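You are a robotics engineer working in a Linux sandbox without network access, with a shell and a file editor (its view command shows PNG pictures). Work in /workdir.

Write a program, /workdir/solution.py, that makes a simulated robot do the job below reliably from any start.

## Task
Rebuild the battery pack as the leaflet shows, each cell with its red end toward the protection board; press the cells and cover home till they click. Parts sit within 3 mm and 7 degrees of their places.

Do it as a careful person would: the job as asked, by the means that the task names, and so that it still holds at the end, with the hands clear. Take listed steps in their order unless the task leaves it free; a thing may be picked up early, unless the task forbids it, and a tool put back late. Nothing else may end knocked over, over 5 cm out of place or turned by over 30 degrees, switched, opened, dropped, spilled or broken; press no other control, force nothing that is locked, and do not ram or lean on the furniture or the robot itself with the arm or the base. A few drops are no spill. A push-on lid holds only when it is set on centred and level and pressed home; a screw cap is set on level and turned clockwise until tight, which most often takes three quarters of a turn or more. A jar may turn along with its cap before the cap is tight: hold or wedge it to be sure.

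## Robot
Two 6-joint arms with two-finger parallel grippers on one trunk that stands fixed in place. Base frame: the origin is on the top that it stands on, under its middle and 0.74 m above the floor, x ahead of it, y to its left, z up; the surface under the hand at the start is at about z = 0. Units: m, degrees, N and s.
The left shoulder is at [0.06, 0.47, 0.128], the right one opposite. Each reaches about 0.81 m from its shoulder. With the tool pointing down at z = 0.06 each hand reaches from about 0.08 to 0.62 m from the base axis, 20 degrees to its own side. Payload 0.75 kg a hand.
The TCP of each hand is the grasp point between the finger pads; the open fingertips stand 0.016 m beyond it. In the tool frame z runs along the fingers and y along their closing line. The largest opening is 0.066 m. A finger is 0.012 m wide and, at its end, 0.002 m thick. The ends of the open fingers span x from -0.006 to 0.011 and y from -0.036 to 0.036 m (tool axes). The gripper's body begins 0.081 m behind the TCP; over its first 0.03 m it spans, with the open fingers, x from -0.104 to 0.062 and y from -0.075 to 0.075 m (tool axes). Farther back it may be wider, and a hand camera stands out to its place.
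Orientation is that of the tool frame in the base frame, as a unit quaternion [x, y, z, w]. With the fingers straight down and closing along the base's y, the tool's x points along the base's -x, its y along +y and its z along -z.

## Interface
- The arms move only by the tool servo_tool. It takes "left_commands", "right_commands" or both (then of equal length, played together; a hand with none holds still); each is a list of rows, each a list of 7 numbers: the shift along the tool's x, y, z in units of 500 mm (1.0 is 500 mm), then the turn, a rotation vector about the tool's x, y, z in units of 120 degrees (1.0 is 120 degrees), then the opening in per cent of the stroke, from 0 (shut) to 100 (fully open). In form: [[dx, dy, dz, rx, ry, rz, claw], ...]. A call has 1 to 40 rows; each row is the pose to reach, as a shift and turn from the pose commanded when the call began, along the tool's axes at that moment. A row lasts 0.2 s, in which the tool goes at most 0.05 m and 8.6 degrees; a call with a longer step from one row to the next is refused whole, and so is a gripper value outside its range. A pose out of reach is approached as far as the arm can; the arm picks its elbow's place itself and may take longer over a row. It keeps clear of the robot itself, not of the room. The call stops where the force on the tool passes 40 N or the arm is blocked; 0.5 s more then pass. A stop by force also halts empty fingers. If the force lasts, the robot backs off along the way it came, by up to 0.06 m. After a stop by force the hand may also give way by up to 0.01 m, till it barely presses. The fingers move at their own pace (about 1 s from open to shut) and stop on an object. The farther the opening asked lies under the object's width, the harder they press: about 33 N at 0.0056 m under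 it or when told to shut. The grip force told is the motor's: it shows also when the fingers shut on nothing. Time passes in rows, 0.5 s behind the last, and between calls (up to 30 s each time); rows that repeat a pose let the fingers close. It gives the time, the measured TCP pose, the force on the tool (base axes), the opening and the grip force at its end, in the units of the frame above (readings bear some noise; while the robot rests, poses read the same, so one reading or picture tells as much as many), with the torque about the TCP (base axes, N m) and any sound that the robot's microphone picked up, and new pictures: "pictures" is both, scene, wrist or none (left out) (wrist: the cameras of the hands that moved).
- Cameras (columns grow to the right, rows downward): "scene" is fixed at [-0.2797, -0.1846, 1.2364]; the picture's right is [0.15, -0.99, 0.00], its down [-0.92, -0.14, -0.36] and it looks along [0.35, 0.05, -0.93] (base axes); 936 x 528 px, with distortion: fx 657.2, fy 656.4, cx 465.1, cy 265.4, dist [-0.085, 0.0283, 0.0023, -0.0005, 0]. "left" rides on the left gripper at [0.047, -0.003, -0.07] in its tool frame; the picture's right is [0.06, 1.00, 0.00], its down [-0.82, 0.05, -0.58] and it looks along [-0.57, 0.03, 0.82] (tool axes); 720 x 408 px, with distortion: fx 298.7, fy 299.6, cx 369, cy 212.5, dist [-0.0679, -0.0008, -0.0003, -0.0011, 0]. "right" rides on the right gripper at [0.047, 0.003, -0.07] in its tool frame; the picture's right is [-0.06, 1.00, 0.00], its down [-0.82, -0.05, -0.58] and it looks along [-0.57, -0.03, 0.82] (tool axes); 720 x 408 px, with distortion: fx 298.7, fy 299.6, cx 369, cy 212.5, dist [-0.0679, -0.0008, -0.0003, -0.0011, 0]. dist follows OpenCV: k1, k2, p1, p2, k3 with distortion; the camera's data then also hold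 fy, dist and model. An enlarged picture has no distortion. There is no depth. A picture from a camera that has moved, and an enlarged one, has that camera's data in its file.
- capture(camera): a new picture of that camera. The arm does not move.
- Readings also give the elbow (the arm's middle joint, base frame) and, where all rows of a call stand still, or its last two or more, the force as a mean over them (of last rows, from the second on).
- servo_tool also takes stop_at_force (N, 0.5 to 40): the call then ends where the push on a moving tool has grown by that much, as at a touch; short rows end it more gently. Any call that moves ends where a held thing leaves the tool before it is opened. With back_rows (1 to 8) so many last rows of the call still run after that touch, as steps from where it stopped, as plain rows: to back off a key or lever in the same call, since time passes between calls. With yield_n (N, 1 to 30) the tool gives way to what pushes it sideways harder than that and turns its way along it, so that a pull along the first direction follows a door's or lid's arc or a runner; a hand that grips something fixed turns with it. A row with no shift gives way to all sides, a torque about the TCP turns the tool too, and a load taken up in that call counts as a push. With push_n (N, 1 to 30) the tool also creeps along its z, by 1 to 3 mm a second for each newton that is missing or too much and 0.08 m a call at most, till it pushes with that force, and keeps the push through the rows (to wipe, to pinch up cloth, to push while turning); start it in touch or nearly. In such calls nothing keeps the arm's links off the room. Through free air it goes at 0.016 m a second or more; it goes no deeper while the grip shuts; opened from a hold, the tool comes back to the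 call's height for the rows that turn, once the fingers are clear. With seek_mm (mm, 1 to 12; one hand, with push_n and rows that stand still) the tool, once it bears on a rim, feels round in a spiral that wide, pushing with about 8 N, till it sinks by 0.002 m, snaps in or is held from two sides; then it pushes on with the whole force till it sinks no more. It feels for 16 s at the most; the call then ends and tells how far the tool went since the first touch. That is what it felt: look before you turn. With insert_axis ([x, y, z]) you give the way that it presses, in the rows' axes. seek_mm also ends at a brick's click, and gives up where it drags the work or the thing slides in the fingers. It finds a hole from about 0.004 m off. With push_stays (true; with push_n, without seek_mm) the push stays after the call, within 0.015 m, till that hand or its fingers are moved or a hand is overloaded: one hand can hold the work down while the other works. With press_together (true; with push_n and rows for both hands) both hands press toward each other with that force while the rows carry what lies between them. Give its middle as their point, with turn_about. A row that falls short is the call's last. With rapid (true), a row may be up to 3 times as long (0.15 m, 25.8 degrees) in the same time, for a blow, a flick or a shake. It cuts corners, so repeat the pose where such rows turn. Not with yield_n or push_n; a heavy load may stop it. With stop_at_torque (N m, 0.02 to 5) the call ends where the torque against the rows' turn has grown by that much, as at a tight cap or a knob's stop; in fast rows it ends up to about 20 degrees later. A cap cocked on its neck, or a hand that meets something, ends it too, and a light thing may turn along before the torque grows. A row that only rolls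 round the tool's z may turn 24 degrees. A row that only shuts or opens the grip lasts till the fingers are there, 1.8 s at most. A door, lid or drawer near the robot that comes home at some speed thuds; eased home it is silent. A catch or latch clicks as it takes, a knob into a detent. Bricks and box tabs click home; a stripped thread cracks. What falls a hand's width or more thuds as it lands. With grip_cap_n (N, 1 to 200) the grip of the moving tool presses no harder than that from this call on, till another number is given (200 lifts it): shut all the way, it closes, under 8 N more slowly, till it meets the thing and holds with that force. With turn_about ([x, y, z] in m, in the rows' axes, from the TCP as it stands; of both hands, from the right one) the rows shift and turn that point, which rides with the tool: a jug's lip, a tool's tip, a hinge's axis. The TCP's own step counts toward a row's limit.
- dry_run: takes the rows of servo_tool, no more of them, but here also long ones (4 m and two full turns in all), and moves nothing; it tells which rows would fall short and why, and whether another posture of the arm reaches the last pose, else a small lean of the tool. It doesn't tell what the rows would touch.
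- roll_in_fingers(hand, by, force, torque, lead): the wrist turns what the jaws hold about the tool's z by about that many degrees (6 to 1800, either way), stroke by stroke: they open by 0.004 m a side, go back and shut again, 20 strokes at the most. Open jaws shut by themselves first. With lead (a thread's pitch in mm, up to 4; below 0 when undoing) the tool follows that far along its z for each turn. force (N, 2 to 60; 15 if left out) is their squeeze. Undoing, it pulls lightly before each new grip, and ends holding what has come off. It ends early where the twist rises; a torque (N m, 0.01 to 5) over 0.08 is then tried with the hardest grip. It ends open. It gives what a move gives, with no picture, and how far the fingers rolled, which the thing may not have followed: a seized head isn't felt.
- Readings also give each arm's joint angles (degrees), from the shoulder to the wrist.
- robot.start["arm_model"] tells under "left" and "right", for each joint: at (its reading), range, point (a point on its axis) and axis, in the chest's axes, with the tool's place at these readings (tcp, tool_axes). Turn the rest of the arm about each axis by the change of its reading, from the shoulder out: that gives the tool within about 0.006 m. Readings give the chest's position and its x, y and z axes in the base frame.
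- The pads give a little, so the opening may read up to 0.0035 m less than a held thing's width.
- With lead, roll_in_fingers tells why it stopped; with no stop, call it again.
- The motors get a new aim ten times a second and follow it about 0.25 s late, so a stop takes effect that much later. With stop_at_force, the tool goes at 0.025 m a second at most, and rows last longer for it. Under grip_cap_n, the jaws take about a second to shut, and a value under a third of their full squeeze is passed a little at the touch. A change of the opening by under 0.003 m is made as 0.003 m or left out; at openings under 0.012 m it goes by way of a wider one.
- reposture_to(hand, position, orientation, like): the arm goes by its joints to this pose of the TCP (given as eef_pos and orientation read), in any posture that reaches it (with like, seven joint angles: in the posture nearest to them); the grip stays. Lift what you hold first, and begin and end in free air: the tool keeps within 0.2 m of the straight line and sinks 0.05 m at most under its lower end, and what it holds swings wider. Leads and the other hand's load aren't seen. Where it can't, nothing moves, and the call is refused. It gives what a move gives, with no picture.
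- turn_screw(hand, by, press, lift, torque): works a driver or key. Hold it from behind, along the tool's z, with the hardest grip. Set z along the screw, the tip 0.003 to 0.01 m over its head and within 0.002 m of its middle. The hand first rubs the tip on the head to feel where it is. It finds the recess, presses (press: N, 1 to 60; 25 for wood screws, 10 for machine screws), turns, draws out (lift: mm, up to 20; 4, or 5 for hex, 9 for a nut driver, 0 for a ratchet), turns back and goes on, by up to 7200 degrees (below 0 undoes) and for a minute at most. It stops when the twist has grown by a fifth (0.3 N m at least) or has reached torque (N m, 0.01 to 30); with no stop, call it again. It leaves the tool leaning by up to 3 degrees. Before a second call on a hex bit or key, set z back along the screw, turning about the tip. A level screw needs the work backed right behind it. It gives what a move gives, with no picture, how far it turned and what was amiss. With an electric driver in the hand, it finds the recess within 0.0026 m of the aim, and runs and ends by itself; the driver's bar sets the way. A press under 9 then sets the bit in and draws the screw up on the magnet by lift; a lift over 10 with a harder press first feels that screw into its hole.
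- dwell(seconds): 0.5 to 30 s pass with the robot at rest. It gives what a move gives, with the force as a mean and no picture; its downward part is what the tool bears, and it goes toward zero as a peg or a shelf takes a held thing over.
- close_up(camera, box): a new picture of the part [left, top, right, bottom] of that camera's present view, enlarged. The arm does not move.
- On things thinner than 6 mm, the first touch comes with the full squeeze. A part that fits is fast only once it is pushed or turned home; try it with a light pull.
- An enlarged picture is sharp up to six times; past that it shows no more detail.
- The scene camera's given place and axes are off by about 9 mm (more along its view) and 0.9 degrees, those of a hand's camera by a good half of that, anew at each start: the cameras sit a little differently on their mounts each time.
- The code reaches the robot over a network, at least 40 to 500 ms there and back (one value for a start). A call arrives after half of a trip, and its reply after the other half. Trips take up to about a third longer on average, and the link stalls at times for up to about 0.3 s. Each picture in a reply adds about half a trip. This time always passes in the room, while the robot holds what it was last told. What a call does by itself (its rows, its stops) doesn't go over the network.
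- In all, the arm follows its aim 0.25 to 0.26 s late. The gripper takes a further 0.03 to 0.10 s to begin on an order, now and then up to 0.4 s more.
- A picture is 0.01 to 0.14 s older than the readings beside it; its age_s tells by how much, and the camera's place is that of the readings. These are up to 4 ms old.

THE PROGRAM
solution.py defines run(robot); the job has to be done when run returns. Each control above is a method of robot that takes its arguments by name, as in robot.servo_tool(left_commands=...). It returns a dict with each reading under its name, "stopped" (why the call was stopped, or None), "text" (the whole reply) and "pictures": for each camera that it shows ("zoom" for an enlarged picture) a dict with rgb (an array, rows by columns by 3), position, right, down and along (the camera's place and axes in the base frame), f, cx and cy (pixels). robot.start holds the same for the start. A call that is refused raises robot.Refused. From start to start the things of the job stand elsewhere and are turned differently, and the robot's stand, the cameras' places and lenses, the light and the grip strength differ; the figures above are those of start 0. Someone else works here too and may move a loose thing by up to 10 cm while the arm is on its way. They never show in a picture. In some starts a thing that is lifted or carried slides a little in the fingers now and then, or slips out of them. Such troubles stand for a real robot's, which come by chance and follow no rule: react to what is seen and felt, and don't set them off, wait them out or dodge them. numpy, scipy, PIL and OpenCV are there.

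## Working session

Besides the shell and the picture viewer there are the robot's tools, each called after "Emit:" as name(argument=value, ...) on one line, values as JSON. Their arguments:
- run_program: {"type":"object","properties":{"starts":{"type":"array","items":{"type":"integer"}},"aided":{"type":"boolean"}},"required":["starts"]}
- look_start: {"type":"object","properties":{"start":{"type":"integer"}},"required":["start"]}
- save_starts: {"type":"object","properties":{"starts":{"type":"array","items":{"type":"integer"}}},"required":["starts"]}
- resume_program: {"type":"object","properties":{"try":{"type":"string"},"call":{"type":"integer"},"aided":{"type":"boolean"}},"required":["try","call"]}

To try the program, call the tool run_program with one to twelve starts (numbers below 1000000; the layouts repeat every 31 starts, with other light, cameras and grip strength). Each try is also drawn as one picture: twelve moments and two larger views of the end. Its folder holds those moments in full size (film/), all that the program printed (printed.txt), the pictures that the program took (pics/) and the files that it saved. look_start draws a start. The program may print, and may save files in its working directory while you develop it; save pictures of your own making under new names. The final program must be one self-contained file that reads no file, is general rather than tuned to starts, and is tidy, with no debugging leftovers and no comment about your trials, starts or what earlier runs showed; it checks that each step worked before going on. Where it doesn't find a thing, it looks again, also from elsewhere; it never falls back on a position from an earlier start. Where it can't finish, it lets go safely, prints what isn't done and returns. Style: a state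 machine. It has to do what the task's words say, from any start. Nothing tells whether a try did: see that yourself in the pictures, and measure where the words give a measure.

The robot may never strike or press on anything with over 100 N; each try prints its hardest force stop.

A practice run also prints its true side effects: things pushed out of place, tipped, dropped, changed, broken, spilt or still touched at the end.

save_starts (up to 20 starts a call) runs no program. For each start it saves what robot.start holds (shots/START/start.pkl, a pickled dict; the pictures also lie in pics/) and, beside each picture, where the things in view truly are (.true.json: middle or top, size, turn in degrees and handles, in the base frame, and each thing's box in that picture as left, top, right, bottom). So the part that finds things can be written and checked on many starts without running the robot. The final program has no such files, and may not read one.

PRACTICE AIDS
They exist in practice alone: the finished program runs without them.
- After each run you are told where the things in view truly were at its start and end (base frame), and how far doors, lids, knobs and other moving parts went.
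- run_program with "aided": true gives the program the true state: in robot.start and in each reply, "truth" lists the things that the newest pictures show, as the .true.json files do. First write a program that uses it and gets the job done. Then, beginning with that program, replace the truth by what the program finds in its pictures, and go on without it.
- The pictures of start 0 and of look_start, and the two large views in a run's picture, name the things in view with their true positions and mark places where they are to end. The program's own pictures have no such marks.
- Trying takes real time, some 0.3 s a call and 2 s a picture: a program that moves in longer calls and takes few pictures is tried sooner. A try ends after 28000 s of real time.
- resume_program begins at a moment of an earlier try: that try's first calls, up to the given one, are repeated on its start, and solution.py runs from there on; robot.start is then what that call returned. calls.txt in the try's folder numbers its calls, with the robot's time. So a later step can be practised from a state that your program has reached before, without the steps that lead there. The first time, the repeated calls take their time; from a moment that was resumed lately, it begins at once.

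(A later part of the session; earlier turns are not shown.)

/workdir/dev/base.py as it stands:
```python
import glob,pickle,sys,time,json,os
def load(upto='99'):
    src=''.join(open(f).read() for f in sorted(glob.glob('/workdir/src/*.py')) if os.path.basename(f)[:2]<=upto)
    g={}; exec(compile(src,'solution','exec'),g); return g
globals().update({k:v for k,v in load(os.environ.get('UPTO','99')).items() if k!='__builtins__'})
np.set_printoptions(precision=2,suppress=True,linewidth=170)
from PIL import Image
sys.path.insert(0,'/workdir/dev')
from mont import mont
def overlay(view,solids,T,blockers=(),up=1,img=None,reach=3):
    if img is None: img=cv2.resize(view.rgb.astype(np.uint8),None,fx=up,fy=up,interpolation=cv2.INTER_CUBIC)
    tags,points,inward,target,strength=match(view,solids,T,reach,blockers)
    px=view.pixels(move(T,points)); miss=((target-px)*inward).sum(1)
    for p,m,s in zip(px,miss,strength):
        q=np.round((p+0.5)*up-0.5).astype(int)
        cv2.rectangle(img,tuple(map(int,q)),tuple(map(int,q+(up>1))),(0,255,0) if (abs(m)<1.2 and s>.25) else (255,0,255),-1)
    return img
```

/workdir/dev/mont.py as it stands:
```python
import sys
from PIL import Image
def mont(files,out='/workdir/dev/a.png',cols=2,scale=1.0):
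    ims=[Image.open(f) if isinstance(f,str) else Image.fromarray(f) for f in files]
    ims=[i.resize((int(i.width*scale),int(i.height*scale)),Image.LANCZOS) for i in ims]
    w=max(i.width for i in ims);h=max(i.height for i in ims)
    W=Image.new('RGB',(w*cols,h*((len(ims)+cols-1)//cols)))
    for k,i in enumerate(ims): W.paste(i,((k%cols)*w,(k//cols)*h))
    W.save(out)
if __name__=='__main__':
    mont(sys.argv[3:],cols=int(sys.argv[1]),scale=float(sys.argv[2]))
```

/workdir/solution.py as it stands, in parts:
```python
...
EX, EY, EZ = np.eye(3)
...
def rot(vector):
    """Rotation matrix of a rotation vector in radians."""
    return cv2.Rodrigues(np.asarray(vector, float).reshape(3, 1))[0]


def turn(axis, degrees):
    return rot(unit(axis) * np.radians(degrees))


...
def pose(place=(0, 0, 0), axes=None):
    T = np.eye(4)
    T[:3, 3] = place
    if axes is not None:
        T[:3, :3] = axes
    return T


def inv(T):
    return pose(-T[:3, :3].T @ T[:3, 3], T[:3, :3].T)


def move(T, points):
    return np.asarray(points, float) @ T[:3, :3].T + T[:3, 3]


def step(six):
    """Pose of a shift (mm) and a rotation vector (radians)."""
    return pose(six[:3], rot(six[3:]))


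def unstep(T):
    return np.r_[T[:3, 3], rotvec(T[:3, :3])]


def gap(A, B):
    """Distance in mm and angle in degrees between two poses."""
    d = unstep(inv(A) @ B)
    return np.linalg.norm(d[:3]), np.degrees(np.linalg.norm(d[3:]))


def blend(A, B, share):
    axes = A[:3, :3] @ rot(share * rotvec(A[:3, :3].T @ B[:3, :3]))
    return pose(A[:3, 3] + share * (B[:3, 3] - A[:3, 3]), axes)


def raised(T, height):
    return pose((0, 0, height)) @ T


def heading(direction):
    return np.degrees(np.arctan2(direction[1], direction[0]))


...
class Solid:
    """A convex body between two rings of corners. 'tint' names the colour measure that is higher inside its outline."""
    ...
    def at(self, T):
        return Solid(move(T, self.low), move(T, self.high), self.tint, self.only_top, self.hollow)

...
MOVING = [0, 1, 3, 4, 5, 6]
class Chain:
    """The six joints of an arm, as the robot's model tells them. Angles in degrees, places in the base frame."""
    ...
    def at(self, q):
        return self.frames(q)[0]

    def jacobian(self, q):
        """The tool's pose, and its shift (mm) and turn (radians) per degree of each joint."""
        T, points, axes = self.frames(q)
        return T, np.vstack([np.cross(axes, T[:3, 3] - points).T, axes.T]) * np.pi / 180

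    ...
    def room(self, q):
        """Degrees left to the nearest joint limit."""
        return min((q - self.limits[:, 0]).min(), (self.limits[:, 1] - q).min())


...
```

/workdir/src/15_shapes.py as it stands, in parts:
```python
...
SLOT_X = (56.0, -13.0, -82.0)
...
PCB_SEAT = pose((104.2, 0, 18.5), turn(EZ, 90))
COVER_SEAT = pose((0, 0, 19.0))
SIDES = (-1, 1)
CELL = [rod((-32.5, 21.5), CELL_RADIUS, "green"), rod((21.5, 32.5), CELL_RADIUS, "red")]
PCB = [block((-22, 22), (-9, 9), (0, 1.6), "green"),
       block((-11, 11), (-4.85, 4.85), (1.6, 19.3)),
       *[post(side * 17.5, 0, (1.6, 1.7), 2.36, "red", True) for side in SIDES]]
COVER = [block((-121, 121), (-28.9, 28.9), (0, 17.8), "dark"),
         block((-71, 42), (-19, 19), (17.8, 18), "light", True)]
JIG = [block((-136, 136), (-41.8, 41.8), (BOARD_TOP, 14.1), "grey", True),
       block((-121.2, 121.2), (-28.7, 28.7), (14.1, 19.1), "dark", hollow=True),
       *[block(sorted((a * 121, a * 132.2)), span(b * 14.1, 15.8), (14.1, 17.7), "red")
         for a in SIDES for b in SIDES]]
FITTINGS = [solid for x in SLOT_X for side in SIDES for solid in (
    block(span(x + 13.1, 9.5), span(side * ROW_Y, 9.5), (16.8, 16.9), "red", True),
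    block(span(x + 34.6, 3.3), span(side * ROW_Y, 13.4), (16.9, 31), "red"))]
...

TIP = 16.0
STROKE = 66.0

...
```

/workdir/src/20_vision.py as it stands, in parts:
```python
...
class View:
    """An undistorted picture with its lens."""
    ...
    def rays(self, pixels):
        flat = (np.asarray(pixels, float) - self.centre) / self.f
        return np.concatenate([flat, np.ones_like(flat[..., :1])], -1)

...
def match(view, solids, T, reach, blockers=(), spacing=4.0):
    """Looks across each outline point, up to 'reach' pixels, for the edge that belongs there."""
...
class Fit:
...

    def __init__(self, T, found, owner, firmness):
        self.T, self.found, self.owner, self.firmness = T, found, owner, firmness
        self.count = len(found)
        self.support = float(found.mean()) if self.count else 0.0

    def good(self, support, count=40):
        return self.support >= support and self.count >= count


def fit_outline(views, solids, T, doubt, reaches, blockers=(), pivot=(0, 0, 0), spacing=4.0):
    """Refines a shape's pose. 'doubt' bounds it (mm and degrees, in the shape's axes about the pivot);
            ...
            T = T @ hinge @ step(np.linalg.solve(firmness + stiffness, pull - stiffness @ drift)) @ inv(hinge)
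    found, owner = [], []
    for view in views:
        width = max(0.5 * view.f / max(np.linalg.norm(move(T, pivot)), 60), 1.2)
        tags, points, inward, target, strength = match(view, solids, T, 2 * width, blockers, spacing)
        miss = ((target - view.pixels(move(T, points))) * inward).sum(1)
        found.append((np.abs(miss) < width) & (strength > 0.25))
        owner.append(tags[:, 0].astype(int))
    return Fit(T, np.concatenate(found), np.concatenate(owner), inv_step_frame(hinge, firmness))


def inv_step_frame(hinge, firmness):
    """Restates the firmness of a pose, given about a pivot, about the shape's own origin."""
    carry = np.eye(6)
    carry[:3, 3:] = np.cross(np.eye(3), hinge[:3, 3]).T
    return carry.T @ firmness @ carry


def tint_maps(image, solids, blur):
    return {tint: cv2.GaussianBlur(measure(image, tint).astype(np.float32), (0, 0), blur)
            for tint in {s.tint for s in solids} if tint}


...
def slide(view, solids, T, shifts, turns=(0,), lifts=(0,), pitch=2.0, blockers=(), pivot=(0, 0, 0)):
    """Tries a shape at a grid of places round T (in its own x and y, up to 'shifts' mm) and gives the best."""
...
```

```bash
cd /workdir && python3 - <<'E'
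s=open('src/15_shapes.py').read()
s=s[:s.index('\nTIP = 16.0')]+'''
TIP = np.array([3.0, 0.0, 16.0])  # midway between the fingertips, in the tool's frame
STROKE = 66.0


def fingers(opening):
    """The ends of both fingers in the tool's frame, then their roots, which only hide things."""
    def ring(side, up, back, front, inner, outer):
        inner, outer = side * (opening / 2 + inner), side * (opening / 2 + outer)
        return TIP + [(back, inner, -up), (front, inner, -up), (front, outer, -up), (back, outer, -up)]
    ends = [Solid(ring(s, 0, -5, 5, -0.05, 1.5), ring(s, 30, -15.7, 10.87, 2.97, 15.34), "dark") for s in SIDES]
    roots = [Solid(ring(s, 26, -18, 13, 0, 18), ring(s, 78, -36, 25, 1, 48)) for s in SIDES]
    return ends + roots


'''
open('src/15_shapes.py','w').write(s)
s=open('src/20_vision.py').read()
a=s.index('def inv_step_frame'); b=s.index('def tint_maps')
s=s[:a]+s[b:]
s=s.replace("inv_step_frame(hinge, firmness))","hinge, firmness)")
s=s.replace("""    def __init__(self, T, found, owner, firmness):
        self.T, self.found, self.owner, self.firmness = T, found, owner, firmness""","""    def __init__(self, T, found, owner, hinge, firmness):
        self.T, self.found, self.owner, self.hinge, self.firmness = T, found, owner, hinge, firmness""")
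open('src/20_vision.py','w').write(s)
E
cat > src/40_arm.py <<'E'


# ---------------------------------------------------------------- moving an arm with soft, sticky joints

ROW_UNITS = np.array([1 / 500] * 3 + [np.degrees(1) / 120] * 3)
DEGREES = np.array([1] * 3 + [np.pi / 180] * 3)
PLAY = (0.22, 0.55, 0.3, 0.22, 0.13, 0.33)  # degrees by which friction keeps each joint behind its aim


class Arm:
    """One arm. 'q' holds the joints' readings and 'aim' the angles commanded; true poses are in the work frame."""

    def __init__(self, robot, side):
        self.robot, self.side = robot, side
        self.sign = 1 if side == "right" else -1
        self.chain = Chain(robot.start["arm_model"][side], robot.start)
        self.base, self.offsets = np.eye(4), np.zeros(6)
        self.read(robot.start)
        self.told_mount = self.mount = inv(self.chain.at(self.q)) @ View(robot.start["pictures"][side]).told
        self.aim, self.way, self.play = self.chain.zero.copy(), np.zeros(6), np.array(PLAY)
        self.opening = STROKE
        self.heard = ""

    def read(self, reply):
        """Takes the readings in; the TCP's place refines the rounded angles."""
        rounded = np.array(reply[f"{self.side}_joint angles"], float)[MOVING]
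        J = self.chain.jacobian(rounded)[:3]
        miss = np.array(reply[f"{self.side}_eef_pos"]) * 1000 - self.chain.at(rounded)[:3, 3]
        self.q = rounded + J.T @ np.linalg.solve(J @ J.T + 3 * np.eye(3), miss)
        self.width = reply[f"{self.side}_gripper_width"] * 1000
        self.force = np.array(reply.get(f"{self.side}_mean force", reply[f"{self.side}_ft_force"]), float)

    def tool(self, q=None):
        return self.base @ self.chain.at((self.q if q is None else q) + self.offsets)

    def camera(self):
        return self.tool() @ self.mount

    def solve(self, T):
        return self.chain.solve(inv(self.base) @ T) - self.offsets

    def rows(self, aims):
        here = inv(self.chain.at(self.aim))
        return [[*map(float, unstep(here @ T) * ROW_UNITS), 100 * self.opening / STROKE] for T in self.chain.at(aims)]

    def send(self, aims, **options):
        """Plays one row for each set of angles; tells whether all of them were played."""
        reply = self.robot.servo_tool(**{f"{self.side}_commands": self.rows(np.array(aims))}, **options)
        self.read(reply)
        self.reply = reply
        self.heard += reply["text"].lower()
        whole = not reply["stopped"] and "short" not in reply["text"]
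        self.aim = np.array(aims[-1]) if whole else self.q + self.way * self.play
        return whole

    def follow(self, path, rest=1):
        """Leads the readings along a path of joint angles, crossing each joint's play wherever it turns back."""
        lead, last, aims = self.aim - self.q, self.q, []
        for q in path:
            way = np.where(np.abs(q - last) > 0.06, np.sign(q - last), 0)
            lead = lead + np.where(way != 0, way - self.way, 0) * self.play
            self.way, last = np.where(way != 0, way, self.way), np.where(way != 0, q, last)
            aims.append(np.clip(last + lead, *self.chain.limits.T))
        aims += aims[-1:] * rest
        return all(self.send(part) for part in np.array_split(aims, -(-len(aims) // 20)))

    def nudge(self, q):
        """A small step, from which the arm learns the play of the joints that turn back."""
        before, lead, way = self.q, self.aim - self.q, self.way
        whole = self.follow([q])
        turned = (self.way * way < 0) & (np.abs(self.q - before) > 0.15)
        felt = np.clip(0.46 * self.way * (self.aim - self.q - lead), 0.5 * np.array(PLAY), 1.7 * np.array(PLAY))
        self.play = np.where(turned & whole, (self.play + felt) / 2, self.play)

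    def settle(self, T, tolerance=0.5, tries=4):
        """Corrects what friction and sag have left of the way to a nearby pose."""
        for _ in range(tries):
            distance, angle = gap(self.tool(), T)
            if distance < tolerance and angle < max(tolerance, 0.3) or not distance < 25 or not angle < 6:
                break
            self.nudge(self.solve(T))
        return gap(self.tool(), T)[0]

    def line(self, T, pace=8.0):
        """Joint angles along the straight way to a pose."""
        here = self.tool()
        distance, angle = gap(here, T)
        count = int(max(distance / pace, angle / 4)) + 1
        return self.solve(np.array([blend(here, T, share) for share in np.linspace(0, 1, count + 1)[1:]]))

    def sweep(self, start, end):
        """Joint angles along the even way between two postures, in steps that fit a row and slow down at the end."""
        poses = self.tool(np.linspace(start, end, 13))
        distance, angle = np.max([gap(A, B) for A, B in zip(poses, poses[1:])], 0) * 12
        count = int(max(distance / 30, angle / 6)) + 1
        shares = np.r_[0.4, np.arange(1, count), count - 0.35, count - 0.1, count] / count
        return start + shares[:, None] * (end - start)

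    def grip(self, opening):
        self.opening = opening
        self.send([self.aim] * 2)

    def look(self, box=None):
        size = self.robot.start["pictures"][self.side]["rgb"].shape
        reply = self.robot.close_up(camera=self.side, box=box or [0, 0, size[1], size[0]])
        self.read(reply)
        return View(reply["pictures"]["zoom"])

    def blinds(self):
        """The fingers in the camera's frame."""
        return [solid.at(inv(self.mount)) for solid in fingers(self.width)]


class Calibration:
    """Works out where the base stands, and each arm's joint offsets and camera mount, from what the hands see."""

    DOUBT = np.r_[15, 15, 0.5, 0.05, 0.05, 1.5, np.tile([2.0] * 6 + [5.0] * 3 + [0.5] * 3, 2)]
    FLOOR = np.diag((np.array([0.35] * 3 + [0.12] * 3) * DEGREES) ** 2)

    def __init__(self, arms, base):
        self.arms, self.base = arms, base
        self.sights, self.tips = [], {}
        self.x = np.zeros(len(self.DOUBT))
        self.adopt(self.x)

    def adopt(self, x):
        for arm, own in zip(self.arms, x[6:].reshape(2, 12)):
            arm.base = self.base @ step(x[:6] * DEGREES)
            arm.offsets, arm.mount = own[:6], arm.told_mount @ step(own[6:] * DEGREES)

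    def add(self, arm, fit):
        spread = np.linalg.inv(fit.firmness + 1e-4 * np.eye(6)) + self.FLOOR
        self.sights.append((arm, arm.q, inv(fit.T @ fit.hinge), fit.hinge, np.linalg.inv(np.linalg.cholesky(spread))))

    def misses(self, x):
        self.adopt(x)
        sights = [weight @ unstep(seen @ inv(arm.tool(q) @ arm.mount) @ hinge) for arm, q, seen, hinge, weight in self.sights]
        tips = [(move(inv(arm.mount), TIP) - seen) / 0.15 for arm, seen in self.tips.items()]
        return np.concatenate([x / self.DOUBT, *sights, *tips])

    def solve(self):
        self.x = least_squares(self.misses, self.x, loss="soft_l1", f_scale=2.0, x_scale=self.DOUBT, max_nfev=15,
                               ftol=1e-4).x
        self.adopt(self.x)
E
cat > dev/xlib2.py <<'E'
import pickle,re
np.set_printoptions(precision=2,suppress=True,linewidth=160)
LOG=[]
def xt(r): return [l for l in r['text'].split('\n') if not re.match(r'(left|right)_(eef_pos|orientation|ft_force|moment|gripper_width|finger_force|joint angles|elbow|mean force):|time:|chest |(left|right) joints allow',l)]
_send=Arm.send
def send(s,aims,**o):
    w=_send(s,aims,**o)
    if xt(s.reply) or not w: print('   !',s.side,s.reply['stopped'],xt(s.reply))
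    return w
Arm.send=send
_look=Arm.look
def look(s,box=None,name=''):
    size=s.robot.start['pictures'][s.side]['rgb'].shape
    r=s.robot.close_up(camera=s.side,box=box or [0,0,size[1],size[0]]); s.read(r); p=r['pictures']['zoom']
    LOG.append(dict(name=name,side=s.side,pic=p,q=s.q,w=s.width,tool=s.tool(),mount=s.mount,truth=r.get('truth')))
    return View(p)
Arm.look=look
DOWN=np.diag([-1.,1,-1])
def hand(p,yaw,pitch=0,lean=0):
    R=turn(EZ,yaw)@turn(EY,pitch)@turn(EX,lean)@DOWN
    return pose(np.array(p,float)-R@TIP,R)
def goto(A,T):
    q=A.solve(T)
    if A.chain.room(q)<1: print('skip',T[:3,3],q); return False
    A.follow(A.sweep(A.q,q)); return True
def true_pose(t,Bw):
    yaw=t['yaw']-(90 if 'protection' in t['name'] else 0); z=t['centre'][2]*1e3
    if 'protection' in t['name']: z-=10
    if 'cover' in t['name']: z-=9
    return Bw@pose((t['centre'][0]*1e3,t['centre'][1]*1e3,z),turn(EZ,yaw))
def shell_fit(A,v,wide,solids=None,extra=()):
    solids=solids or JIG+FITTINGS
    C=A.camera(); ray=C[:3,:3]@v.rays(v.centre-(0,90)); p=C[:3,3]+ray*(15-C[2,3])/ray[2]; piv=np.r_[np.clip(p[0],-110,110),0,15]
    T=inv(C); bl=A.blinds()+list(extra)
    if wide:
        T=slide(v,solids,T,(wide,wide),(-4,0,4),np.linspace(-wide/2,wide/2,5),3.0,bl,piv)
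        return fit_outline([v],solids,T,[15]*3+[5]*3,[8,8,6,4,2,1,1],bl,piv,5)
    return fit_outline([v],solids,T,[2]*3+[.6]*3,[3,2,1.5,1,1],bl,piv,4)
def calibrate(A,cal):
    g=A.sign; views=[]
    yaw=0 if g>0 else 180
    for k,(x,z,y,p,l) in enumerate(((70,90,yaw,0,0),(70,60,yaw,0,-15*g),(20,55,yaw,-18,0),(95,60,yaw,12,8*g),(30,60,yaw+180,0,0))):
        if not goto(A,hand((g*x,0,z),y,p,l)): continue
        v=A.look(name=f'cal{k}'); views.append(v); before=inv(A.camera())
        f=shell_fit(A,v,30 if k==0 else 12)
        print(A.side,'cal',k,f'{f.support:.2f}',f.count,unstep(inv(before@f.hinge)@f.T@f.hinge)/DEGREES)
        if f.good(.55): cal.add(A,f)
        if k in (0,3):
            F=fingers(A.width); G=inv(A.mount)
            if k==0: G=slide(v,F,G,(13.5,13.5),(0,),np.arange(-14,14.1,2),1.5,pivot=TIP)
            ff=fit_outline(views,F,G,[5,5,5,.3,.3,.5],[3,2,1,.7],pivot=TIP,spacing=2); cal.tips[A]=move(ff.T,TIP); print('  tips',ff.support,cal.tips[A])
        cal.solve()
    print('  x',cal.x,'\n  res',np.abs(cal.misses(cal.x)[30:]).max())
def setup(robot):
    tr=robot.start['truth']; tray=[t for t in tr if 'tray' in t['name']][0]['centre']
    Bw=inv(pose((tray[0]*1e3-105,tray[1]*1e3-375,0),turn(EZ,-90)))
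    arms=[Arm(robot,s) for s in ('right','left')]; cal=Calibration(arms,Bw)
    for A in arms:
        A.follow(A.line(Bw@pose((-30,0,30))@inv(Bw)@A.tool(),20)); park(A)
    return arms,cal,Bw,tr
def park(A): goto(A,A.base@pose((270,-A.sign*480,250),DOWN))
E
cat > dev/exp5.py <<'E'
def seat(A,name,T,solids,hold,dz,extra):
    for k in range(3):
        v=A.look(name=name+f'hover{k}')
        h=fit_outline([v],solids,inv(A.mount)@hold,[2,1,2,2,5,2],[3,2,1,.7],A.blinds(),spacing=3); hold=A.mount@h.T
        f=shell_fit(A,v,0,JIG+FITTINGS+extra,[s.at(h.T) for s in solids]); S=A.camera()@f.T
        now=inv(f.T)@h.T
        print(name,'hover',k,f'hold {h.support:.2f} {h.count} shell {f.support:.2f} {f.count}',unstep(inv(f.hinge)@S@f.hinge)/DEGREES,'part',now[:3,3]-T[:3,3],'ax',now[:3,0],'inhand',hold[:3,3],hold[:3,0])
        want=T.copy()
        if solids is CELL:
            a=now[:3,0]; want[:3,:3]=rot(np.cross(a,EX))@now[:3,:3]
        goal=S@want@inv(hold)
        if gap(raised(goal,dz),A.tool())[0]<0.6: break
        print('   settle',A.settle(raised(goal,dz),.4))
    return goal
def press(A,goal,name,deep):
    A.follow(A.line(raised(goal,6),4)); print('   at6',A.tool()[:3,3]-goal[:3,3],A.force)
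    A.follow(A.line(raised(goal,0),3)); print('   at0',A.tool()[:3,3]-goal[:3,3],A.force); A.look(name=name+'laid')
    a0=A.aim.copy(); J=A.chain.jacobian(A.q); dq=np.linalg.solve(J,[0,0,-1,0,0,0]); A.heard=''
    for d in deep:
        ok=A.send([a0+dq*d]*3); print('   push',d,A.tool()[:3,3]-goal[:3,3],A.force,A.reply[A.side+'_moment'],A.aim-A.q,A.width)
        if not ok or abs(A.force[2])>33: break
    A.send([a0]*2); print('   back',A.tool()[:3,3]-goal[:3,3],A.force)
def pick(A,name,T,solids,G,opening):
    A.opening=min(66,opening+16); goto(A,raised(G(T),50)); v=A.look(name=name+'over'); C=A.camera()
    T0=slide(v,solids,inv(C)@T,(8,8),(-4,0,4),(-4,0,4),2,A.blinds())
    f=fit_outline([v],solids,T0,[6,6,6,.5 if solids is CELL else 2,6,6],[4,3,2,1,.7],A.blinds(),spacing=3); T1=C@f.T
    print(name,f'{f.support:.2f}',f.count,T1[:3,3],T1[:3,3]-T[:3,3],T1[:3,0])
    A.opening=opening; goal=G(T1)
    A.follow(A.line(raised(goal,22))); print('   settle',A.settle(raised(goal,22),.7)); A.follow(A.line(goal,5)); print('   down',A.tool()[:3,3]-goal[:3,3],A.settle(goal,.7,2))
    hold=inv(A.tool())@T1; A.grip(0); print('   width',A.width,A.reply[A.side+'_finger_force'],'hold',hold[:3,3]); A.follow(A.line(raised(A.tool(),55)))
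    return hold
def run(robot):
    try: go(robot)
    finally: pickle.dump(LOG,open('log.pkl','wb'))
def go(robot):
    arms,cal,Bw,tr=setup(robot); A=arms[0]
    goto(A,hand((250,0,180),90)); calibrate(A,cal)
    def grasp(height,flipto):
        def G(T):
            yaw=heading(T[:3,0]); c=[hand(T[:3,3]+EZ*height,yaw+f) for f in (0,180)]
            return min(c,key=lambda H:abs(A.solve(H)[5]-flipto))
        return G
    P=true_pose([t for t in tr if 'protection' in t['name']][0],Bw)
    hold=pick(A,'pcb',P,PCB,grasp(9,30),24)
    T=min((PCB_SEAT,PCB_SEAT@pose(axes=turn(EZ,180))),key=lambda T:abs(A.solve(T@inv(hold))[5]-40))
    goto(A,raised(T@inv(hold),45)); A.follow(A.line(raised(T@inv(hold),10))); A.settle(raised(T@inv(hold),10))
    goal=seat(A,'pcb',T,PCB,hold,10,[]); press(A,goal,'pcb',(3,6,10)); A.grip(22); A.follow(A.line(raised(A.tool(),50))); A.look(name='pcbdone')
    extra=[s.at(PCB_SEAT) for s in PCB]
    cells=sorted([true_pose(t,Bw) for t in tr if t['name']=='green cell'],key=lambda T:-T[0,3])
    for i,(Cc,sx) in enumerate(zip(cells[:2],SLOT_X)):
        T=pose((sx,15,26))
        def G(Cc):
            c=[hand(Cc[:3,3]-EZ*4,heading(Cc[:3,0])+f) for f in (0,180)]
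            return max(c,key=lambda H:min(A.chain.room(A.solve(H)),60)+min(60,A.chain.room(A.solve(T@inv(pose(Cc[:3,3],turn(EZ,heading(Cc[:3,0]))))@H))))
        hold=pick(A,f'cell{i}',Cc,CELL,G,30)
        goto(A,raised(T@inv(hold),45)); A.follow(A.line(raised(T@inv(hold),19))); A.settle(raised(T@inv(hold),19))
        goal=seat(A,f'cell{i}',T,CELL,hold,19,extra)
        if i==0: press(A,goal,'cell',(3,6,9,12,15,18,22,26,30,35))
        else:
            press(A,goal,'cell',()); A.send([A.aim]*15,push_n=22); print('   pushn',A.tool()[:3,3]-goal[:3,3],A.force); A.send([A.aim]*2); print('   after',A.tool()[:3,3]-goal[:3,3],A.force,A.aim-A.q)
        A.look(name=f'cell{i}pressed'); A.grip(24); A.follow(A.line(raised(A.tool(),45))); v=A.look(name=f'cell{i}done')
        f=shell_fit(A,v,0,JIG+FITTINGS+extra,[s.at(inv(A.camera())@T) for s in CELL]); h=fit_outline([v],CELL,f.T@T,[3,3,3,.1,3,3],[3,2,1,.7],A.blinds(),spacing=3)
        print('   lies',(inv(f.T)@h.T)[:3,3],(inv(f.T)@h.T)[:3,0],h.support)
        extra+=[s.at(T) for s in CELL]
    K=true_pose([t for t in tr if 'cover' in t['name']][0],Bw)
    hold=pick(A,'cover',K,COVER,lambda T:hand(T[:3,3]+EZ*6,heading(T[:3,0])),66)
    T=COVER_SEAT; goto(A,raised(T@inv(hold),45)); A.look(name='coverhigh'); A.follow(A.line(raised(T@inv(hold),24))); A.settle(raised(T@inv(hold),24))
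    goal=seat(A,'cover',T,COVER,hold,24,[]); press(A,goal,'cover',(3,6,9,12,15,18,22,26,30,35)); A.look(name='coverpressed')
    A.grip(66); A.follow(A.line(raised(A.tool(),60))); A.look(name='coverdone'); goto(A,hand((120,0,100),0)); A.look(name='coverend'); goto(A,hand((250,0,180),90)); park(A)
E
cat src/*.py dev/xlib2.py dev/exp5.py > solution.py; python3 -c "import solution"
```

```text
(no output)
```

Emit:
run_program(starts=[10], aided=true)

```text
start 10: the program crashed; ended at 16 s after 7 calls; force stops 0; side effects: none; picture: runs/009_start10/film.png
truly, at the start (base frame, m): green protection board middle [0.188, -0.314, 0.015], turned -108.0 degrees; green cell middle [0.201, 0.05, 0.015], turned -90.0 degrees; green cell middle [0.158, -0.084, 0.013], turned 8.0 degrees; green cell middle [0.174, -0.162, 0.014], turned 35.0 degrees; green cell middle [0.185, -0.255, 0.014], turned -4.0 degrees; green cell middle [0.311, 0.089, 0.014], turned 82.0 degrees; green cell middle [0.416, 0.08, 0.009], turned 87.0 degrees; battery cover middle [0.371, -0.12, 0.014], turned -90.0 degrees; yellow cloth middle [0.396, 0.297, 0.023], its own corners [[0.417, 0.185, 0.005], [0.427, 0.299, 0.005], [0.317, 0.372, 0.005], [0.451, 0.264, 0.005]], 21% lying open; grey tray middle [0.388, 0.275, 0.02], turned -90.0 degrees; battery shell middle [0.283, -0.1, 0.019], turned -90.0 degrees; beige kit board middle [0.283, -0.1, 0.006], turned -90.0 degrees; battery leaflet middle [0.528, -0.1, 0.133], turned -90.0 degrees
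truly, at the end (base frame, m): green protection board middle [0.188, -0.314, 0.015], turned -108.0 degrees; green cell middle [0.201, 0.05, 0.015], turned -90.0 degrees; green cell middle [0.158, -0.084, 0.013], turned 8.0 degrees; green cell middle [0.174, -0.162, 0.014], turned 35.0 degrees; green cell middle [0.185, -0.255, 0.014], turned -4.0 degrees; green cell middle [0.311, 0.089, 0.014], turned 82.0 degrees; green cell middle [0.416, 0.08, 0.009], turned 87.0 degrees; battery cover middle [0.371, -0.12, 0.014], turned -90.0 degrees; battery shell middle [0.283, -0.1, 0.019], turned -90.0 degrees; beige kit board middle [0.283, -0.1, 0.006], turned -90.0 degrees; battery leaflet middle [0.528, -0.1, 0.133], turned -90.0 degrees; yellow cloth middle [0.396, 0.297, 0.023], its own corners [[0.417, 0.185, 0.005], [0.427, 0.299, 0.005], [0.317, 0.372, 0.005], [0.451, 0.264, 0.005]], 21% lying open; grey tray middle [0.388, 0.275, 0.02], turned -90.0 degrees
Traceback (most recent call last):
  File "solution.py", line 696, in run
    try: go(robot)
         ~~^^^^^^^
  File "solution.py", line 700, in go
    goto(A,hand((250,0,180),90)); calibrate(A,cal)
                                  ~~~~~~~~~^^^^^^^
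  File "solution.py", line 646, in calibrate
    v=A.look(name=f'cal{k}'); views.append(v); before=inv(A.camera())
  File "solution.py", line 616, in look
    r=s.robot.close_up(camera=s.side,box=box or [0,0,size[1],size[0]]); s.read(r); p=r['pictures']['zoom']
                                                                        ~~~~~~^^^
  File "solution.py", line 484, in read
    rounded = np.array(reply[f"{self.side}_joint angles"], float)[MOVING]
                       ~~~~~^^^^^^^^^^^^^^^^^^^^^^^^^^^^^
KeyError: 'right_joint angles'
```

```bash
cd /workdir && python3 - <<'E'
s=open('src/40_arm.py').read()
s=s.replace("""        reply = self.robot.close_up(camera=self.side, box=box or [0, 0, size[1], size[0]])
        self.read(reply)
        return View(reply["pictures"]["zoom"])""","""        return View(self.robot.close_up(camera=self.side, box=box or [0, 0, size[1], size[0]])["pictures"]["zoom"])""")
open('src/40_arm.py','w').write(s)
s=open('dev/xlib2.py').read()
s=s.replace("s.read(r); p=r['pictures']['zoom']","p=r['pictures']['zoom']; d=gap(View(p).told,s.chain.at(s.q)@s.told_mount)\n    if d[0]>.3 or d[1]>.1: print('   crept',d)")
open('dev/xlib2.py','w').write(s)
E
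cat src/*.py dev/xlib2.py dev/exp5.py > solution.py
```

```text
(no output)
```

Emit:
run_program(starts=[2], aided=true)

```text
start 2: the program ran to its end; ended at 301 s after 196 calls; force stops 0; side effects: none; picture: runs/010_start2/film.png
truly, at the start (base frame, m): green protection board middle [0.296, -0.235, 0.01], turned 77.0 degrees; green cell middle [0.17, 0.124, 0.014], turned -123.0 degrees; green cell middle [0.181, -0.034, 0.014], turned 136.0 degrees; green cell middle [0.187, -0.092, 0.014], turned -4.0 degrees; green cell middle [0.201, -0.15, 0.015], turned 90.0 degrees; green cell middle [0.283, 0.18, 0.015], turned 90.0 degrees; green cell middle [0.358, 0.18, 0.015], turned -90.0 degrees; battery cover middle [0.383, -0.081, 0.014], turned -92.0 degrees; battery shell middle [0.283, 0.0, 0.019], turned -90.0 degrees; beige kit board middle [0.283, 0.0, 0.006], turned -90.0 degrees; battery leaflet middle [0.528, 0.0, 0.133], turned -90.0 degrees; grey tray middle [0.388, 0.375, 0.02], turned -90.0 degrees; yellow cloth middle [0.396, 0.396, 0.023], its own corners [[0.417, 0.285, 0.005], [0.427, 0.399, 0.005], [0.317, 0.472, 0.005], [0.451, 0.364, 0.005]], 21% lying open
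truly, at the end (base frame, m): green protection board middle [0.285, -0.103, 0.028], turned 90.0 degrees; green cell middle [0.171, 0.125, 0.014], turned -123.0 degrees; green cell middle [0.182, -0.033, 0.014], turned 136.0 degrees; green cell middle [0.299, 0.014, 0.033], turned -92.0 degrees; green cell middle [0.299, -0.055, 0.029], turned -90.0 degrees; green cell middle [0.284, 0.181, 0.015], turned 90.0 degrees; green cell middle [0.359, 0.181, 0.015], turned -90.0 degrees; battery cover middle [0.287, 0.007, 0.038], turned -90.0 degrees; yellow cloth middle [0.396, 0.396, 0.023], its own corners [[0.417, 0.285, 0.005], [0.427, 0.399, 0.005], [0.317, 0.472, 0.005], [0.451, 0.364, 0.005]], 21% lying open; grey tray middle [0.388, 0.375, 0.02], turned -90.0 degrees
 np.float64(0.11182517271157562))
cover hover 0 hold 0.71 828 shell 0.00 0 [-0.  0.  0.  0.  0.  0.] part [ 1.94 -0.65 21.42] ax [1.   0.   0.03] inhand [ 2.87  0.14 21.82] [-1.   -0.    0.02]
   settle 2.361899477990255
   crept (np.float64(1.4154973975529035), np.float64(0.22241662443143906))
cover hover 1 hold 0.80 826 shell 0.00 0 [-0.  0.  0.  0.  0.  0.] part [-0.04 -0.52 25.84] ax [ 1.    0.01 -0.  ] inhand [ 2.71 -0.66 22.32] [-1.    0.    0.02]
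   settle 2.2516711974995944
   crept (np.float64(0.9226275604655877), np.float64(0.33536302663148376))
cover hover 2 hold 0.78 825 shell 0.00 0 [-0.  0.  0.  0.  0.  0.] part [-1.18  1.13 25.7 ] ax [ 1.   -0.   -0.01] inhand [ 2.67 -0.74 22.25] [-1.    0.    0.02]
   settle 0.9244145854668391
   at6 [-3.92  1.69 10.41] [0.2 1.7 5.1]
   at0 [-3.77  1.99 10.23] [-0.4  3.9 15.7]
   crept (np.float64(1.1747423227658365), np.float64(0.15430807794906792))
   push 3 [-3.78  2.2  10.23] [-1.24  0.84 18.08] [-0.29, 0.17, 0.06] [-0.2  -0.13 -1.1   0.53  3.57  0.12] 56.300000000000004
   push 6 [-3.96  2.3  10.03] [-1.63  0.27 20.14] [-0.24, 0.16, 0.02] [-0.22  0.14 -1.04  0.6   3.43 -0.01] 56.300000000000004
   push 9 [-4.05  3.   10.03] [-2.87 -3.23 20.65] [-0.04, 0.06, 0.06] [-0.22  0.32 -0.78  0.77  3.09 -0.34] 56.300000000000004
   push 12 [-4.35  3.3  10.03] [-3.25 -3.55 23.46] [-0.24, 0.12, -0.04] [-0.21  0.51 -0.52  0.75  2.75 -0.46] 56.300000000000004
   push 15 [-5.91  3.62 10.04] [-3.13 -2.6  25.12] [-0.19, 0.15, 0.09] [-0.26  0.72 -0.32  0.81  2.83 -0.39] 56.300000000000004
   push 18 [-8.81  3.84  9.75] [-2.21 -2.07 24.87] [-0.13, 0.11, 0.07] [-0.34  0.85 -0.05  0.8   3.18 -0.32] 56.300000000000004
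   push 22 [-9.01  3.86  9.65] [-3.82 -4.12 30.02] [-0.19, 0.19, 0.15] [-0.38  1.1   0.28  0.85  2.67 -0.22] 56.300000000000004
   push 26 [-8.98  5.04  6.65] [-4.21 -5.03 31.37] [-0.13, 0.0, 0.09] [-0.33  1.04  0.56  1.04  2.41 -0.22] 56.300000000000004
   push 30 [-9.52  5.08  5.44] [-3.04 -2.61 34.5 ] [-0.1, 0.02, 0.05] [-0.33  1.34  0.56  1.    2.45 -0.13] 56.300000000000004
   back [-5.62  5.4   5.12] [2.6 3.4 4.2]
   crept (np.float64(1.0947177522948215), np.float64(0.12491967709552455))
   ! right None ["right hand out of reach, approached as far as the arm can: row 1 (row 1: the arm can't take that pose from this posture; short by 0.0 m and 3.0 degrees)"]
   crept (np.float64(0.9528200665559164), np.float64(0.1162197235258012))
   crept (np.float64(0.9081509237514375), np.float64(0.12055823805690251))
```

```bash
cd /workdir && cat runs/010_start2/printed.txt | cut -c1-260
```

```text
   crept (np.float64(0.9473000263863512), np.float64(0.1235204927400237))
right cal 0 0.89 580 [ 2.45  0.23  1.59  1.43 -1.13  0.46]
  tips 0.8102189781021898 [ -1.46 -11.45  94.92]
   crept (np.float64(1.0632897259894865), np.float64(0.08434009407067414))
right cal 1 0.89 584 [-0.24  0.29  0.47 -0.57  0.57 -0.26]
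   crept (np.float64(1.252133821465865), np.float64(0.06112256565468125))
right cal 2 0.90 765 [ 1.03 -1.14 -0.12  1.11  0.25 -0.21]
   crept (np.float64(0.9872444927868466), np.float64(0.1187659888772191))
right cal 3 0.88 529 [ 0.29  0.46 -1.12 -0.19 -0.46 -0.1 ]
  tips 0.8540145985401459 [ -1.48 -11.5   94.84]
   crept (np.float64(1.1344542823840182), np.float64(0.13902788190394821))
right cal 4 0.86 530 [-2.23  0.44  0.08  0.8   0.81 -0.04]
  x [ 1.16 -1.22  0.25 -0.02  0.   -0.03 -0.2  -0.29  0.36  1.22 -0.59 -0.25  1.92 -2.22  1.57 -0.12 -0.04 -0.08  0.    0.    0.    0.    0.    0.    0.    0.
  0.    0.    0.    0.  ] 
  res 2.1622097440101737
   crept (np.float64(0.20009188658665478), np.float64(0.11538984870859213))
pcb 0.97 74 [235.18  16.59  -7.54] [ 0.18  3.59 -7.54] [0.23 0.97 0.05]
   settle 2.023814339144113
   down [-0.75  2.12  4.09] 4.558089666188104
   width 9.2 32.7 hold [ 5.17 -1.88 28.75]
pcb hover 0 hold 0.36 67 shell 0.86 603 [-0.85  0.75  0.18 -0.24 -0.13  0.03] part [ 0.76 -2.06  9.41] ax [-0.01  1.    0.  ] inhand [ 6.28 -1.58 29.14] [-1.    0.01 -0.04]
   settle 0.6163728554341016
pcb hover 1 hold 0.54 70 shell 0.87 616 [-0.74  0.81  0.06 -0.17 -0.08  0.01] part [-0.33 -1.82 10.12] ax [0.   1.   0.01] inhand [ 7.5  -1.52 29.46] [-1.    0.01 -0.05]
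   settle 1.5386340191862067
pcb hover 2 hold 0.47 70 shell 0.87 633 [-0.75  1.03  0.02 -0.18 -0.12 -0.01] part [ 0.44  0.16 11.44] ax [ 0.  1. -0.] inhand [ 7.45 -1.45 29.46] [-1.    0.01 -0.05]
   settle 0.31648016126253425
   at6 [-1.83 -0.74  6.93] [-0.5  0.5  1.4]
   at0 [-0.18  0.87 -0.86] [-0.5  2.2  1.8]
   crept (np.float64(0.37414442507728646), np.float64(0.12134473775120654))
   push 3 [ 0.04  1.07 -3.05] [0.34 0.11 2.4 ] [-0.04, 0.09, 0.07] [-0.36  0.16  0.68  0.55 -0.38 -0.27] 7.7
   push 6 [ 0.93  1.26 -6.37] [ 0.04 -1.18  3.64] [-0.03, 0.12, 0.08] [-0.29  0.15  0.62  0.59 -0.46 -0.29] 7.7
   push 10 [ 0.93  1.08 -8.66] [-1.12 -0.9   8.41] [-0.14, 0.03, 0.1] [-0.31  0.27  0.79  0.59 -0.8  -0.31] 7.7
   back [ 1.83  0.27 -8.37] [-0.1  0.6 -2.3]
   crept (np.float64(0.47333926252262987), np.float64(0.05503844807895754))
   crept (np.float64(1.0000588607586682), np.float64(0.1499128893569562))
cell0 0.95 101 [152.35 -82.05   9.43] [ 2.35 -0.05 -5.57] [-1.    0.   -0.01]
   settle 0.6519430731446325
   down [-0.88  1.57  0.1 ] 1.0449405046399427
   width 16.9 33.0 hold [ 4.03 -0.06 12.14]
   crept (np.float64(1.1030638313015961), np.float64(0.10566878031357427))
cell0 hover 0 hold 0.85 114 shell 0.74 380 [-0.68  0.08  0.3   0.34  0.03  0.03] part [ 2.43 -0.53 19.82] ax [ 1.   -0.    0.01] inhand [3.68 0.12 9.87] [ 1.   -0.    0.01]
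   settle 1.0297617580988205
   crept (np.float64(1.1265929171086042), np.float64(0.09454866511084355))
cell0 hover 1 hold 0.84 114 shell 0.80 396 [-1.03  0.27  0.12  0.36  0.09  0.06] part [-0.61  0.42 19.32] ax [ 1.  0. -0.] inhand [3.69 0.12 9.75] [ 1.   -0.    0.01]
   settle 1.6844025458938272
   crept (np.float64(1.1643580352919158), np.float64(0.11250030774466603))
cell0 hover 2 hold 0.82 114 shell 0.76 382 [-1.1   0.1   0.08  0.41 -0.   -0.03] part [-1.62  0.64 19.38] ax [ 1.   -0.01 -0.01] inhand [3.68 0.15 9.82] [ 1.   -0.    0.01]
   settle 1.1812571344703053
   at6 [-1.19  0.06  8.52] [0.7 0.7 1.7]
   at0 [-1.66 -0.12  2.86] [0.5 3.4 5.7]
   crept (np.float64(1.1594917448133824), np.float64(0.05852893927015819))
   push 3 [-1.48 -0.01  2.26] [0.55 1.2  8.27] [-0.1, 0.06, -0.11] [-0.09  0.74  0.85  0.4  -0.45 -0.33] 16.9
   push 6 [-1.36  0.22  0.66] [-0.84  0.36 11.19] [-0.15, -0.04, -0.14] [-0.05  0.88  0.89  0.38 -0.58 -0.32] 16.9
   push 9 [-1.37  0.23  0.67] [-0.09  0.37 15.69] [-0.26, 0.0, -0.08] [-0.05  1.19  0.97  0.37 -0.84 -0.31] 16.9
   push 12 [-1.48  0.24  0.66] [-2.16 -1.49 18.38] [-0.36, -0.01, -0.11] [-0.06  1.43  1.16  0.37 -1.22 -0.3 ] 16.9
   push 15 [-1.48  0.34  0.65] [-2.69 -2.81 20.94] [-0.46, 0.03, -0.16] [-0.05  1.7   1.31  0.37 -1.56 -0.29] 16.9
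   push 18 [-1.56  0.34  0.67] [-3.23 -3.35 23.88] [-0.52, 0.0, -0.13] [-0.05  2.1   1.23  0.36 -1.59 -0.28] 16.9
   push 22 [-1.67  0.45  0.57] [-3.86 -5.75 29.55] [-0.62, 0.01, -0.16] [-0.05  2.41  1.5   0.36 -2.11 -0.27] 16.9
   push 26 [-1.76  0.55  0.56] [-5.7  -7.92 34.57] [-0.76, -0.02, -0.16] [-0.04  2.75  1.73  0.35 -2.59 -0.25] 16.9
   back [-1.78  0.52  0.66] [-1.3 -2.4  1.7]
   crept (np.float64(0.9923664043285718), np.float64(0.08487390612815564))
   crept (np.float64(1.3737385295428106), np.float64(0.23273570497152038))
   lies [56.34 13.97 30.64] [1.   0.   0.04] 0.8114754098360656
cell1 0.94 105 [ 92.35 -94.03  10.58] [ 0.35  1.97 -3.42] [ 0.07  1.   -0.01]
   settle 0.3296317669876112
   down [-0.32  0.34  2.31] 2.2983406716450623
   width 16.9 32.9 hold [ 3.17 -0.64 14.22]
   crept (np.float64(1.1980269861234283), np.float64(0.11702092726885409))
cell1 hover 0 hold 0.63 107 shell 0.78 370 [-0.43  0.29 -0.1  -0.07 -0.02  0.07] part [ 1.76 -0.55 19.88] ax [1.   0.01 0.01] inhand [ 1.92 -0.6  13.65] [-1.    0.02  0.01]
   settle 2.092965222039345
   crept (np.float64(0.7180553907791969), np.float64(0.07526827070342298))
cell1 hover 1 hold 0.67 105 shell 0.74 348 [-0.15  0.57  0.05 -0.15  0.04  0.05] part [-1.63  0.31 19.24] ax [ 1.    0.   -0.01] inhand [ 1.29 -0.61 14.18] [-1.    0.02  0.01]
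   settle 1.078225341933918
   crept (np.float64(1.0965261538979902), np.float64(0.10102757234388388))
cell1 hover 2 hold 0.69 110 shell 0.72 357 [-0.37  0.29  0.   -0.12 -0.11  0.06] part [-0.33 -0.21 18.33] ax [ 1. -0.  0.] inhand [ 0.89 -0.72 14.64] [-1.    0.02  0.01]
   settle 1.8462362210556285
   at6 [-0.84  0.71 11.14] [1.5 3.1 2.5]
   at0 [-0.89  1.07  7.36] [-0.1 -0.8  5.8]
   crept (np.float64(0.7710180395880988), np.float64(0.07980947595728377))
   back [-0.88  1.16  6.96] [-0.21 -0.66  5.7 ]
   pushn [-2.75  0.73 -2.28] [-2.7  -3.87 19.17]
   after [-2.9   0.71 -2.37] [-2.97 -4.61 22.42] [-0.13  0.4  -0.9   0.3   2.42 -0.08]
   crept (np.float64(1.1442001624376916), np.float64(0.1197967865876419))
   crept (np.float64(1.3705749382077808), np.float64(0.11074688027467819))
   lies [-14.63  14.59  25.19] [ 1.    0.04 -0.02] 0.46153846153846156
   crept (np.float64(0.9827280740774443), np.float64(0.0799234730291869))
cover 0.58 483 [ 79.09 101.4    5.35] [-1.91  1.4   0.35] [ 1.   -0.05 -0.04]
   settle 2.864972414058917
   down [-2.04  3.07  3.57] 3.453402784033377
   width 56.300000000000004 32.9 hold [ 5.07  0.98 19.2 ]
   crept (np.float64(0.9985688032137886), np.float64(0.10036272682956089))
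   crept (np.float64(0.8566551437395997), np.float64(0.11182517271157562))
cover hover 0 hold 0.71 828 shell 0.00 0 [-0.  0.  0.  0.  0.  0.] part [ 1.94 -0.65 21.42] ax [1.   0.   0.03] inhand [ 2.87  0.14 21.82] [-1.   -0.    0.02]
   settle 2.361899477990255
   crept (np.float64(1.4154973975529035), np.float64(0.22241662443143906))
cover hover 1 hold 0.80 826 shell 0.00 0 [-0.  0.  0.  0.  0.  0.] part [-0.04 -0.52 25.84] ax [ 1.    0.01 -0.  ] inhand [ 2.71 -0.66 22.32] [-1.    0.    0.02]
   settle 2.2516711974995944
   crept (np.float64(0.9226275604655877), np.float64(0.33536302663148376))
cover hover 2 hold 0.78 825 shell 0.00 0 [-0.  0.  0.  0.  0.  0.] part [-1.18  1.13 25.7 ] ax [ 1.   -0.   -0.01] inhand [ 2.67 -0.74 22.25] [-1.    0.    0.02]
   settle 0.9244145854668391
   at6 [-3.92  1.69 10.41] [0.2 1.7 5.1]
   at0 [-3.77  1.99 10.23] [-0.4  3.9 15.7]
   crept (np.float64(1.1747423227658365), np.float64(0.15430807794906792))
   push 3 [-3.78  2.2  10.23] [-1.24  0.84 18.08] [-0.29, 0.17, 0.06] [-0.2  -0.13 -1.1   0.53  3.57  0.12] 56.300000000000004
   push 6 [-3.96  2.3  10.03] [-1.63  0.27 20.14] [-0.24, 0.16, 0.02] [-0.22  0.14 -1.04  0.6   3.43 -0.01] 56.300000000000004
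   push 9 [-4.05  3.   10.03] [-2.87 -3.23 20.65] [-0.04, 0.06, 0.06] [-0.22  0.32 -0.78  0.77  3.09 -0.34] 56.300000000000004
   push 12 [-4.35  3.3  10.03] [-3.25 -3.55 23.46] [-0.24, 0.12, -0.04] [-0.21  0.51 -0.52  0.75  2.75 -0.46] 56.300000000000004
   push 15 [-5.91  3.62 10.04] [-3.13 -2.6  25.12] [-0.19, 0.15, 0.09] [-0.26  0.72 -0.32  0.81  2.83 -0.39] 56.300000000000004
   push 18 [-8.81  3.84  9.75] [-2.21 -2.07 24.87] [-0.13, 0.11, 0.07] [-0.34  0.85 -0.05  0.8   3.18 -0.32] 56.300000000000004
   push 22 [-9.01  3.86  9.65] [-3.82 -4.12 30.02] [-0.19, 0.19, 0.15] [-0.38  1.1   0.28  0.85  2.67 -0.22] 56.300000000000004
   push 26 [-8.98  5.04  6.65] [-4.21 -5.03 31.37] [-0.13, 0.0, 0.09] [-0.33  1.04  0.56  1.04  2.41 -0.22] 56.300000000000004
   push 30 [-9.52  5.08  5.44] [-3.04 -2.61 34.5 ] [-0.1, 0.02, 0.05] [-0.33  1.34  0.56  1.    2.45 -0.13] 56.300000000000004
   back [-5.62  5.4   5.12] [2.6 3.4 4.2]
   crept (np.float64(1.0947177522948215), np.float64(0.12491967709552455))
   ! right None ["right hand out of reach, approached as far as the arm can: row 1 (row 1: the arm can't take that pose from this posture; short by 0.0 m and 3.0 degrees)"]
   crept (np.float64(0.9528200665559164), np.float64(0.1162197235258012))
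   crept (np.float64(0.9081509237514375), np.float64(0.12055823805690251))
```

```bash
cd /workdir && cat > dev/show.py <<'E'
from base import *
L=pickle.load(open(sys.argv[1]+'/log.pkl','rb'))
if isinstance(L,dict): L=L['pics']
if len(sys.argv)==2: print([(i,e['name']) for i,e in enumerate(L)]); sys.exit()
pick=[L[int(a)] if a.lstrip('-').isdigit() else [e for e in L if e['name']==a][0] for a in sys.argv[2:]]
mont([(255*(e['pic']['rgb']/255)**0.7).astype(np.uint8) for e in pick])
E
python3 dev/show.py runs/010_start2 pcbover pcbhover2 pcbdone cell0over cell0hover2 cell0pressed cell0done cell1done
cat > dev/t8.py <<'E'
from base import *
L=pickle.load(open('runs/010_start2/log.pkl','rb')); st=pickle.load(open('shots/2/start.pkl','rb')); ch=Chain(st['arm_model']['right'],st)
for e in L[::3]:
    T=ch.at(e['q']); print(e['name'],e['q'],unstep(inv(T)@View(e['pic']).told)/DEGREES)
T=ch.at(ch.zero); print(unstep(inv(T)@View(st['pictures']['right']).told)/DEGREES, move(inv(T),ch.points[3:]),ch.axes[3:]@T[:3,:3])
E
python3 dev/t8.py
```

```text
cal0 [ 60.84  22.    82.95   0.22  75.26 150.8 ] [ 46.67   2.5  -70.82 -26.84 -28.52  90.18]
cal3 [ 60.34  11.15 106.97  -2.49  48.27 151.9 ] [ 46.72   2.69 -70.81 -26.83 -28.49  90.18]
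pcbhover0 [57.27 21.8  93.64  1.59 65.92 55.7 ] [ 47.54   2.24 -70.47 -26.9  -28.52  90.19]
pcblaid [56.72 23.61 92.89  1.81 65.59 56.  ] [ 47.9    2.07 -70.63 -26.94 -28.5   90.09]
cell0hover0 [ 60.82  30.22  79.79  -1.59  71.48 -28.8 ] [ 48.04   3.04 -70.31 -26.9  -28.5   90.13]
celllaid [ 60.87  31.73  80.69  -1.21  68.28 -29.1 ] [ 48.04   3.19 -70.81 -26.92 -28.49  90.19]
cell1over [ 71.28  13.83 101.01  -1.31  64.99  75.7 ] [ 47.35   2.21 -70.73 -26.94 -28.5   90.13]
cell1hover2 [ 64.33  42.34  57.68  -1.89  80.77 155.7 ] [ 46.57   2.65 -70.72 -26.88 -28.46  90.13]
cell1done [ 64.22  42.08  59.73  -1.69  79.68 155.5 ] [ 46.48   2.93 -71.09 -26.83 -28.44  90.22]
coverhover0 [ 65.19  38.94  63.24  -2.    81.11 155.2 ] [ 46.73   2.26 -70.49 -26.92 -28.47  90.1 ]
coverlaid [ 67.8   36.14  70.71  -8.8   70.69 160.3 ] [ 46.59   2.77 -71.01 -26.8  -28.47  90.15]
coverend [ 57.36  13.9   92.45  -0.82  73.37 146.6 ] [ 46.69   2.4  -70.58 -26.83 -28.49  90.18]
[ 47.54   2.21 -70.63 -26.9  -28.48  90.16] [[  76.75  -63.99 -199.62]
 [  -0.13   -0.02 -199.74]
 [   0.01   -0.05  -94.92]] [[-0.77  0.64 -0.  ]
 [ 0.64  0.77 -0.  ]
 [ 0.   -0.    1.  ]]
```

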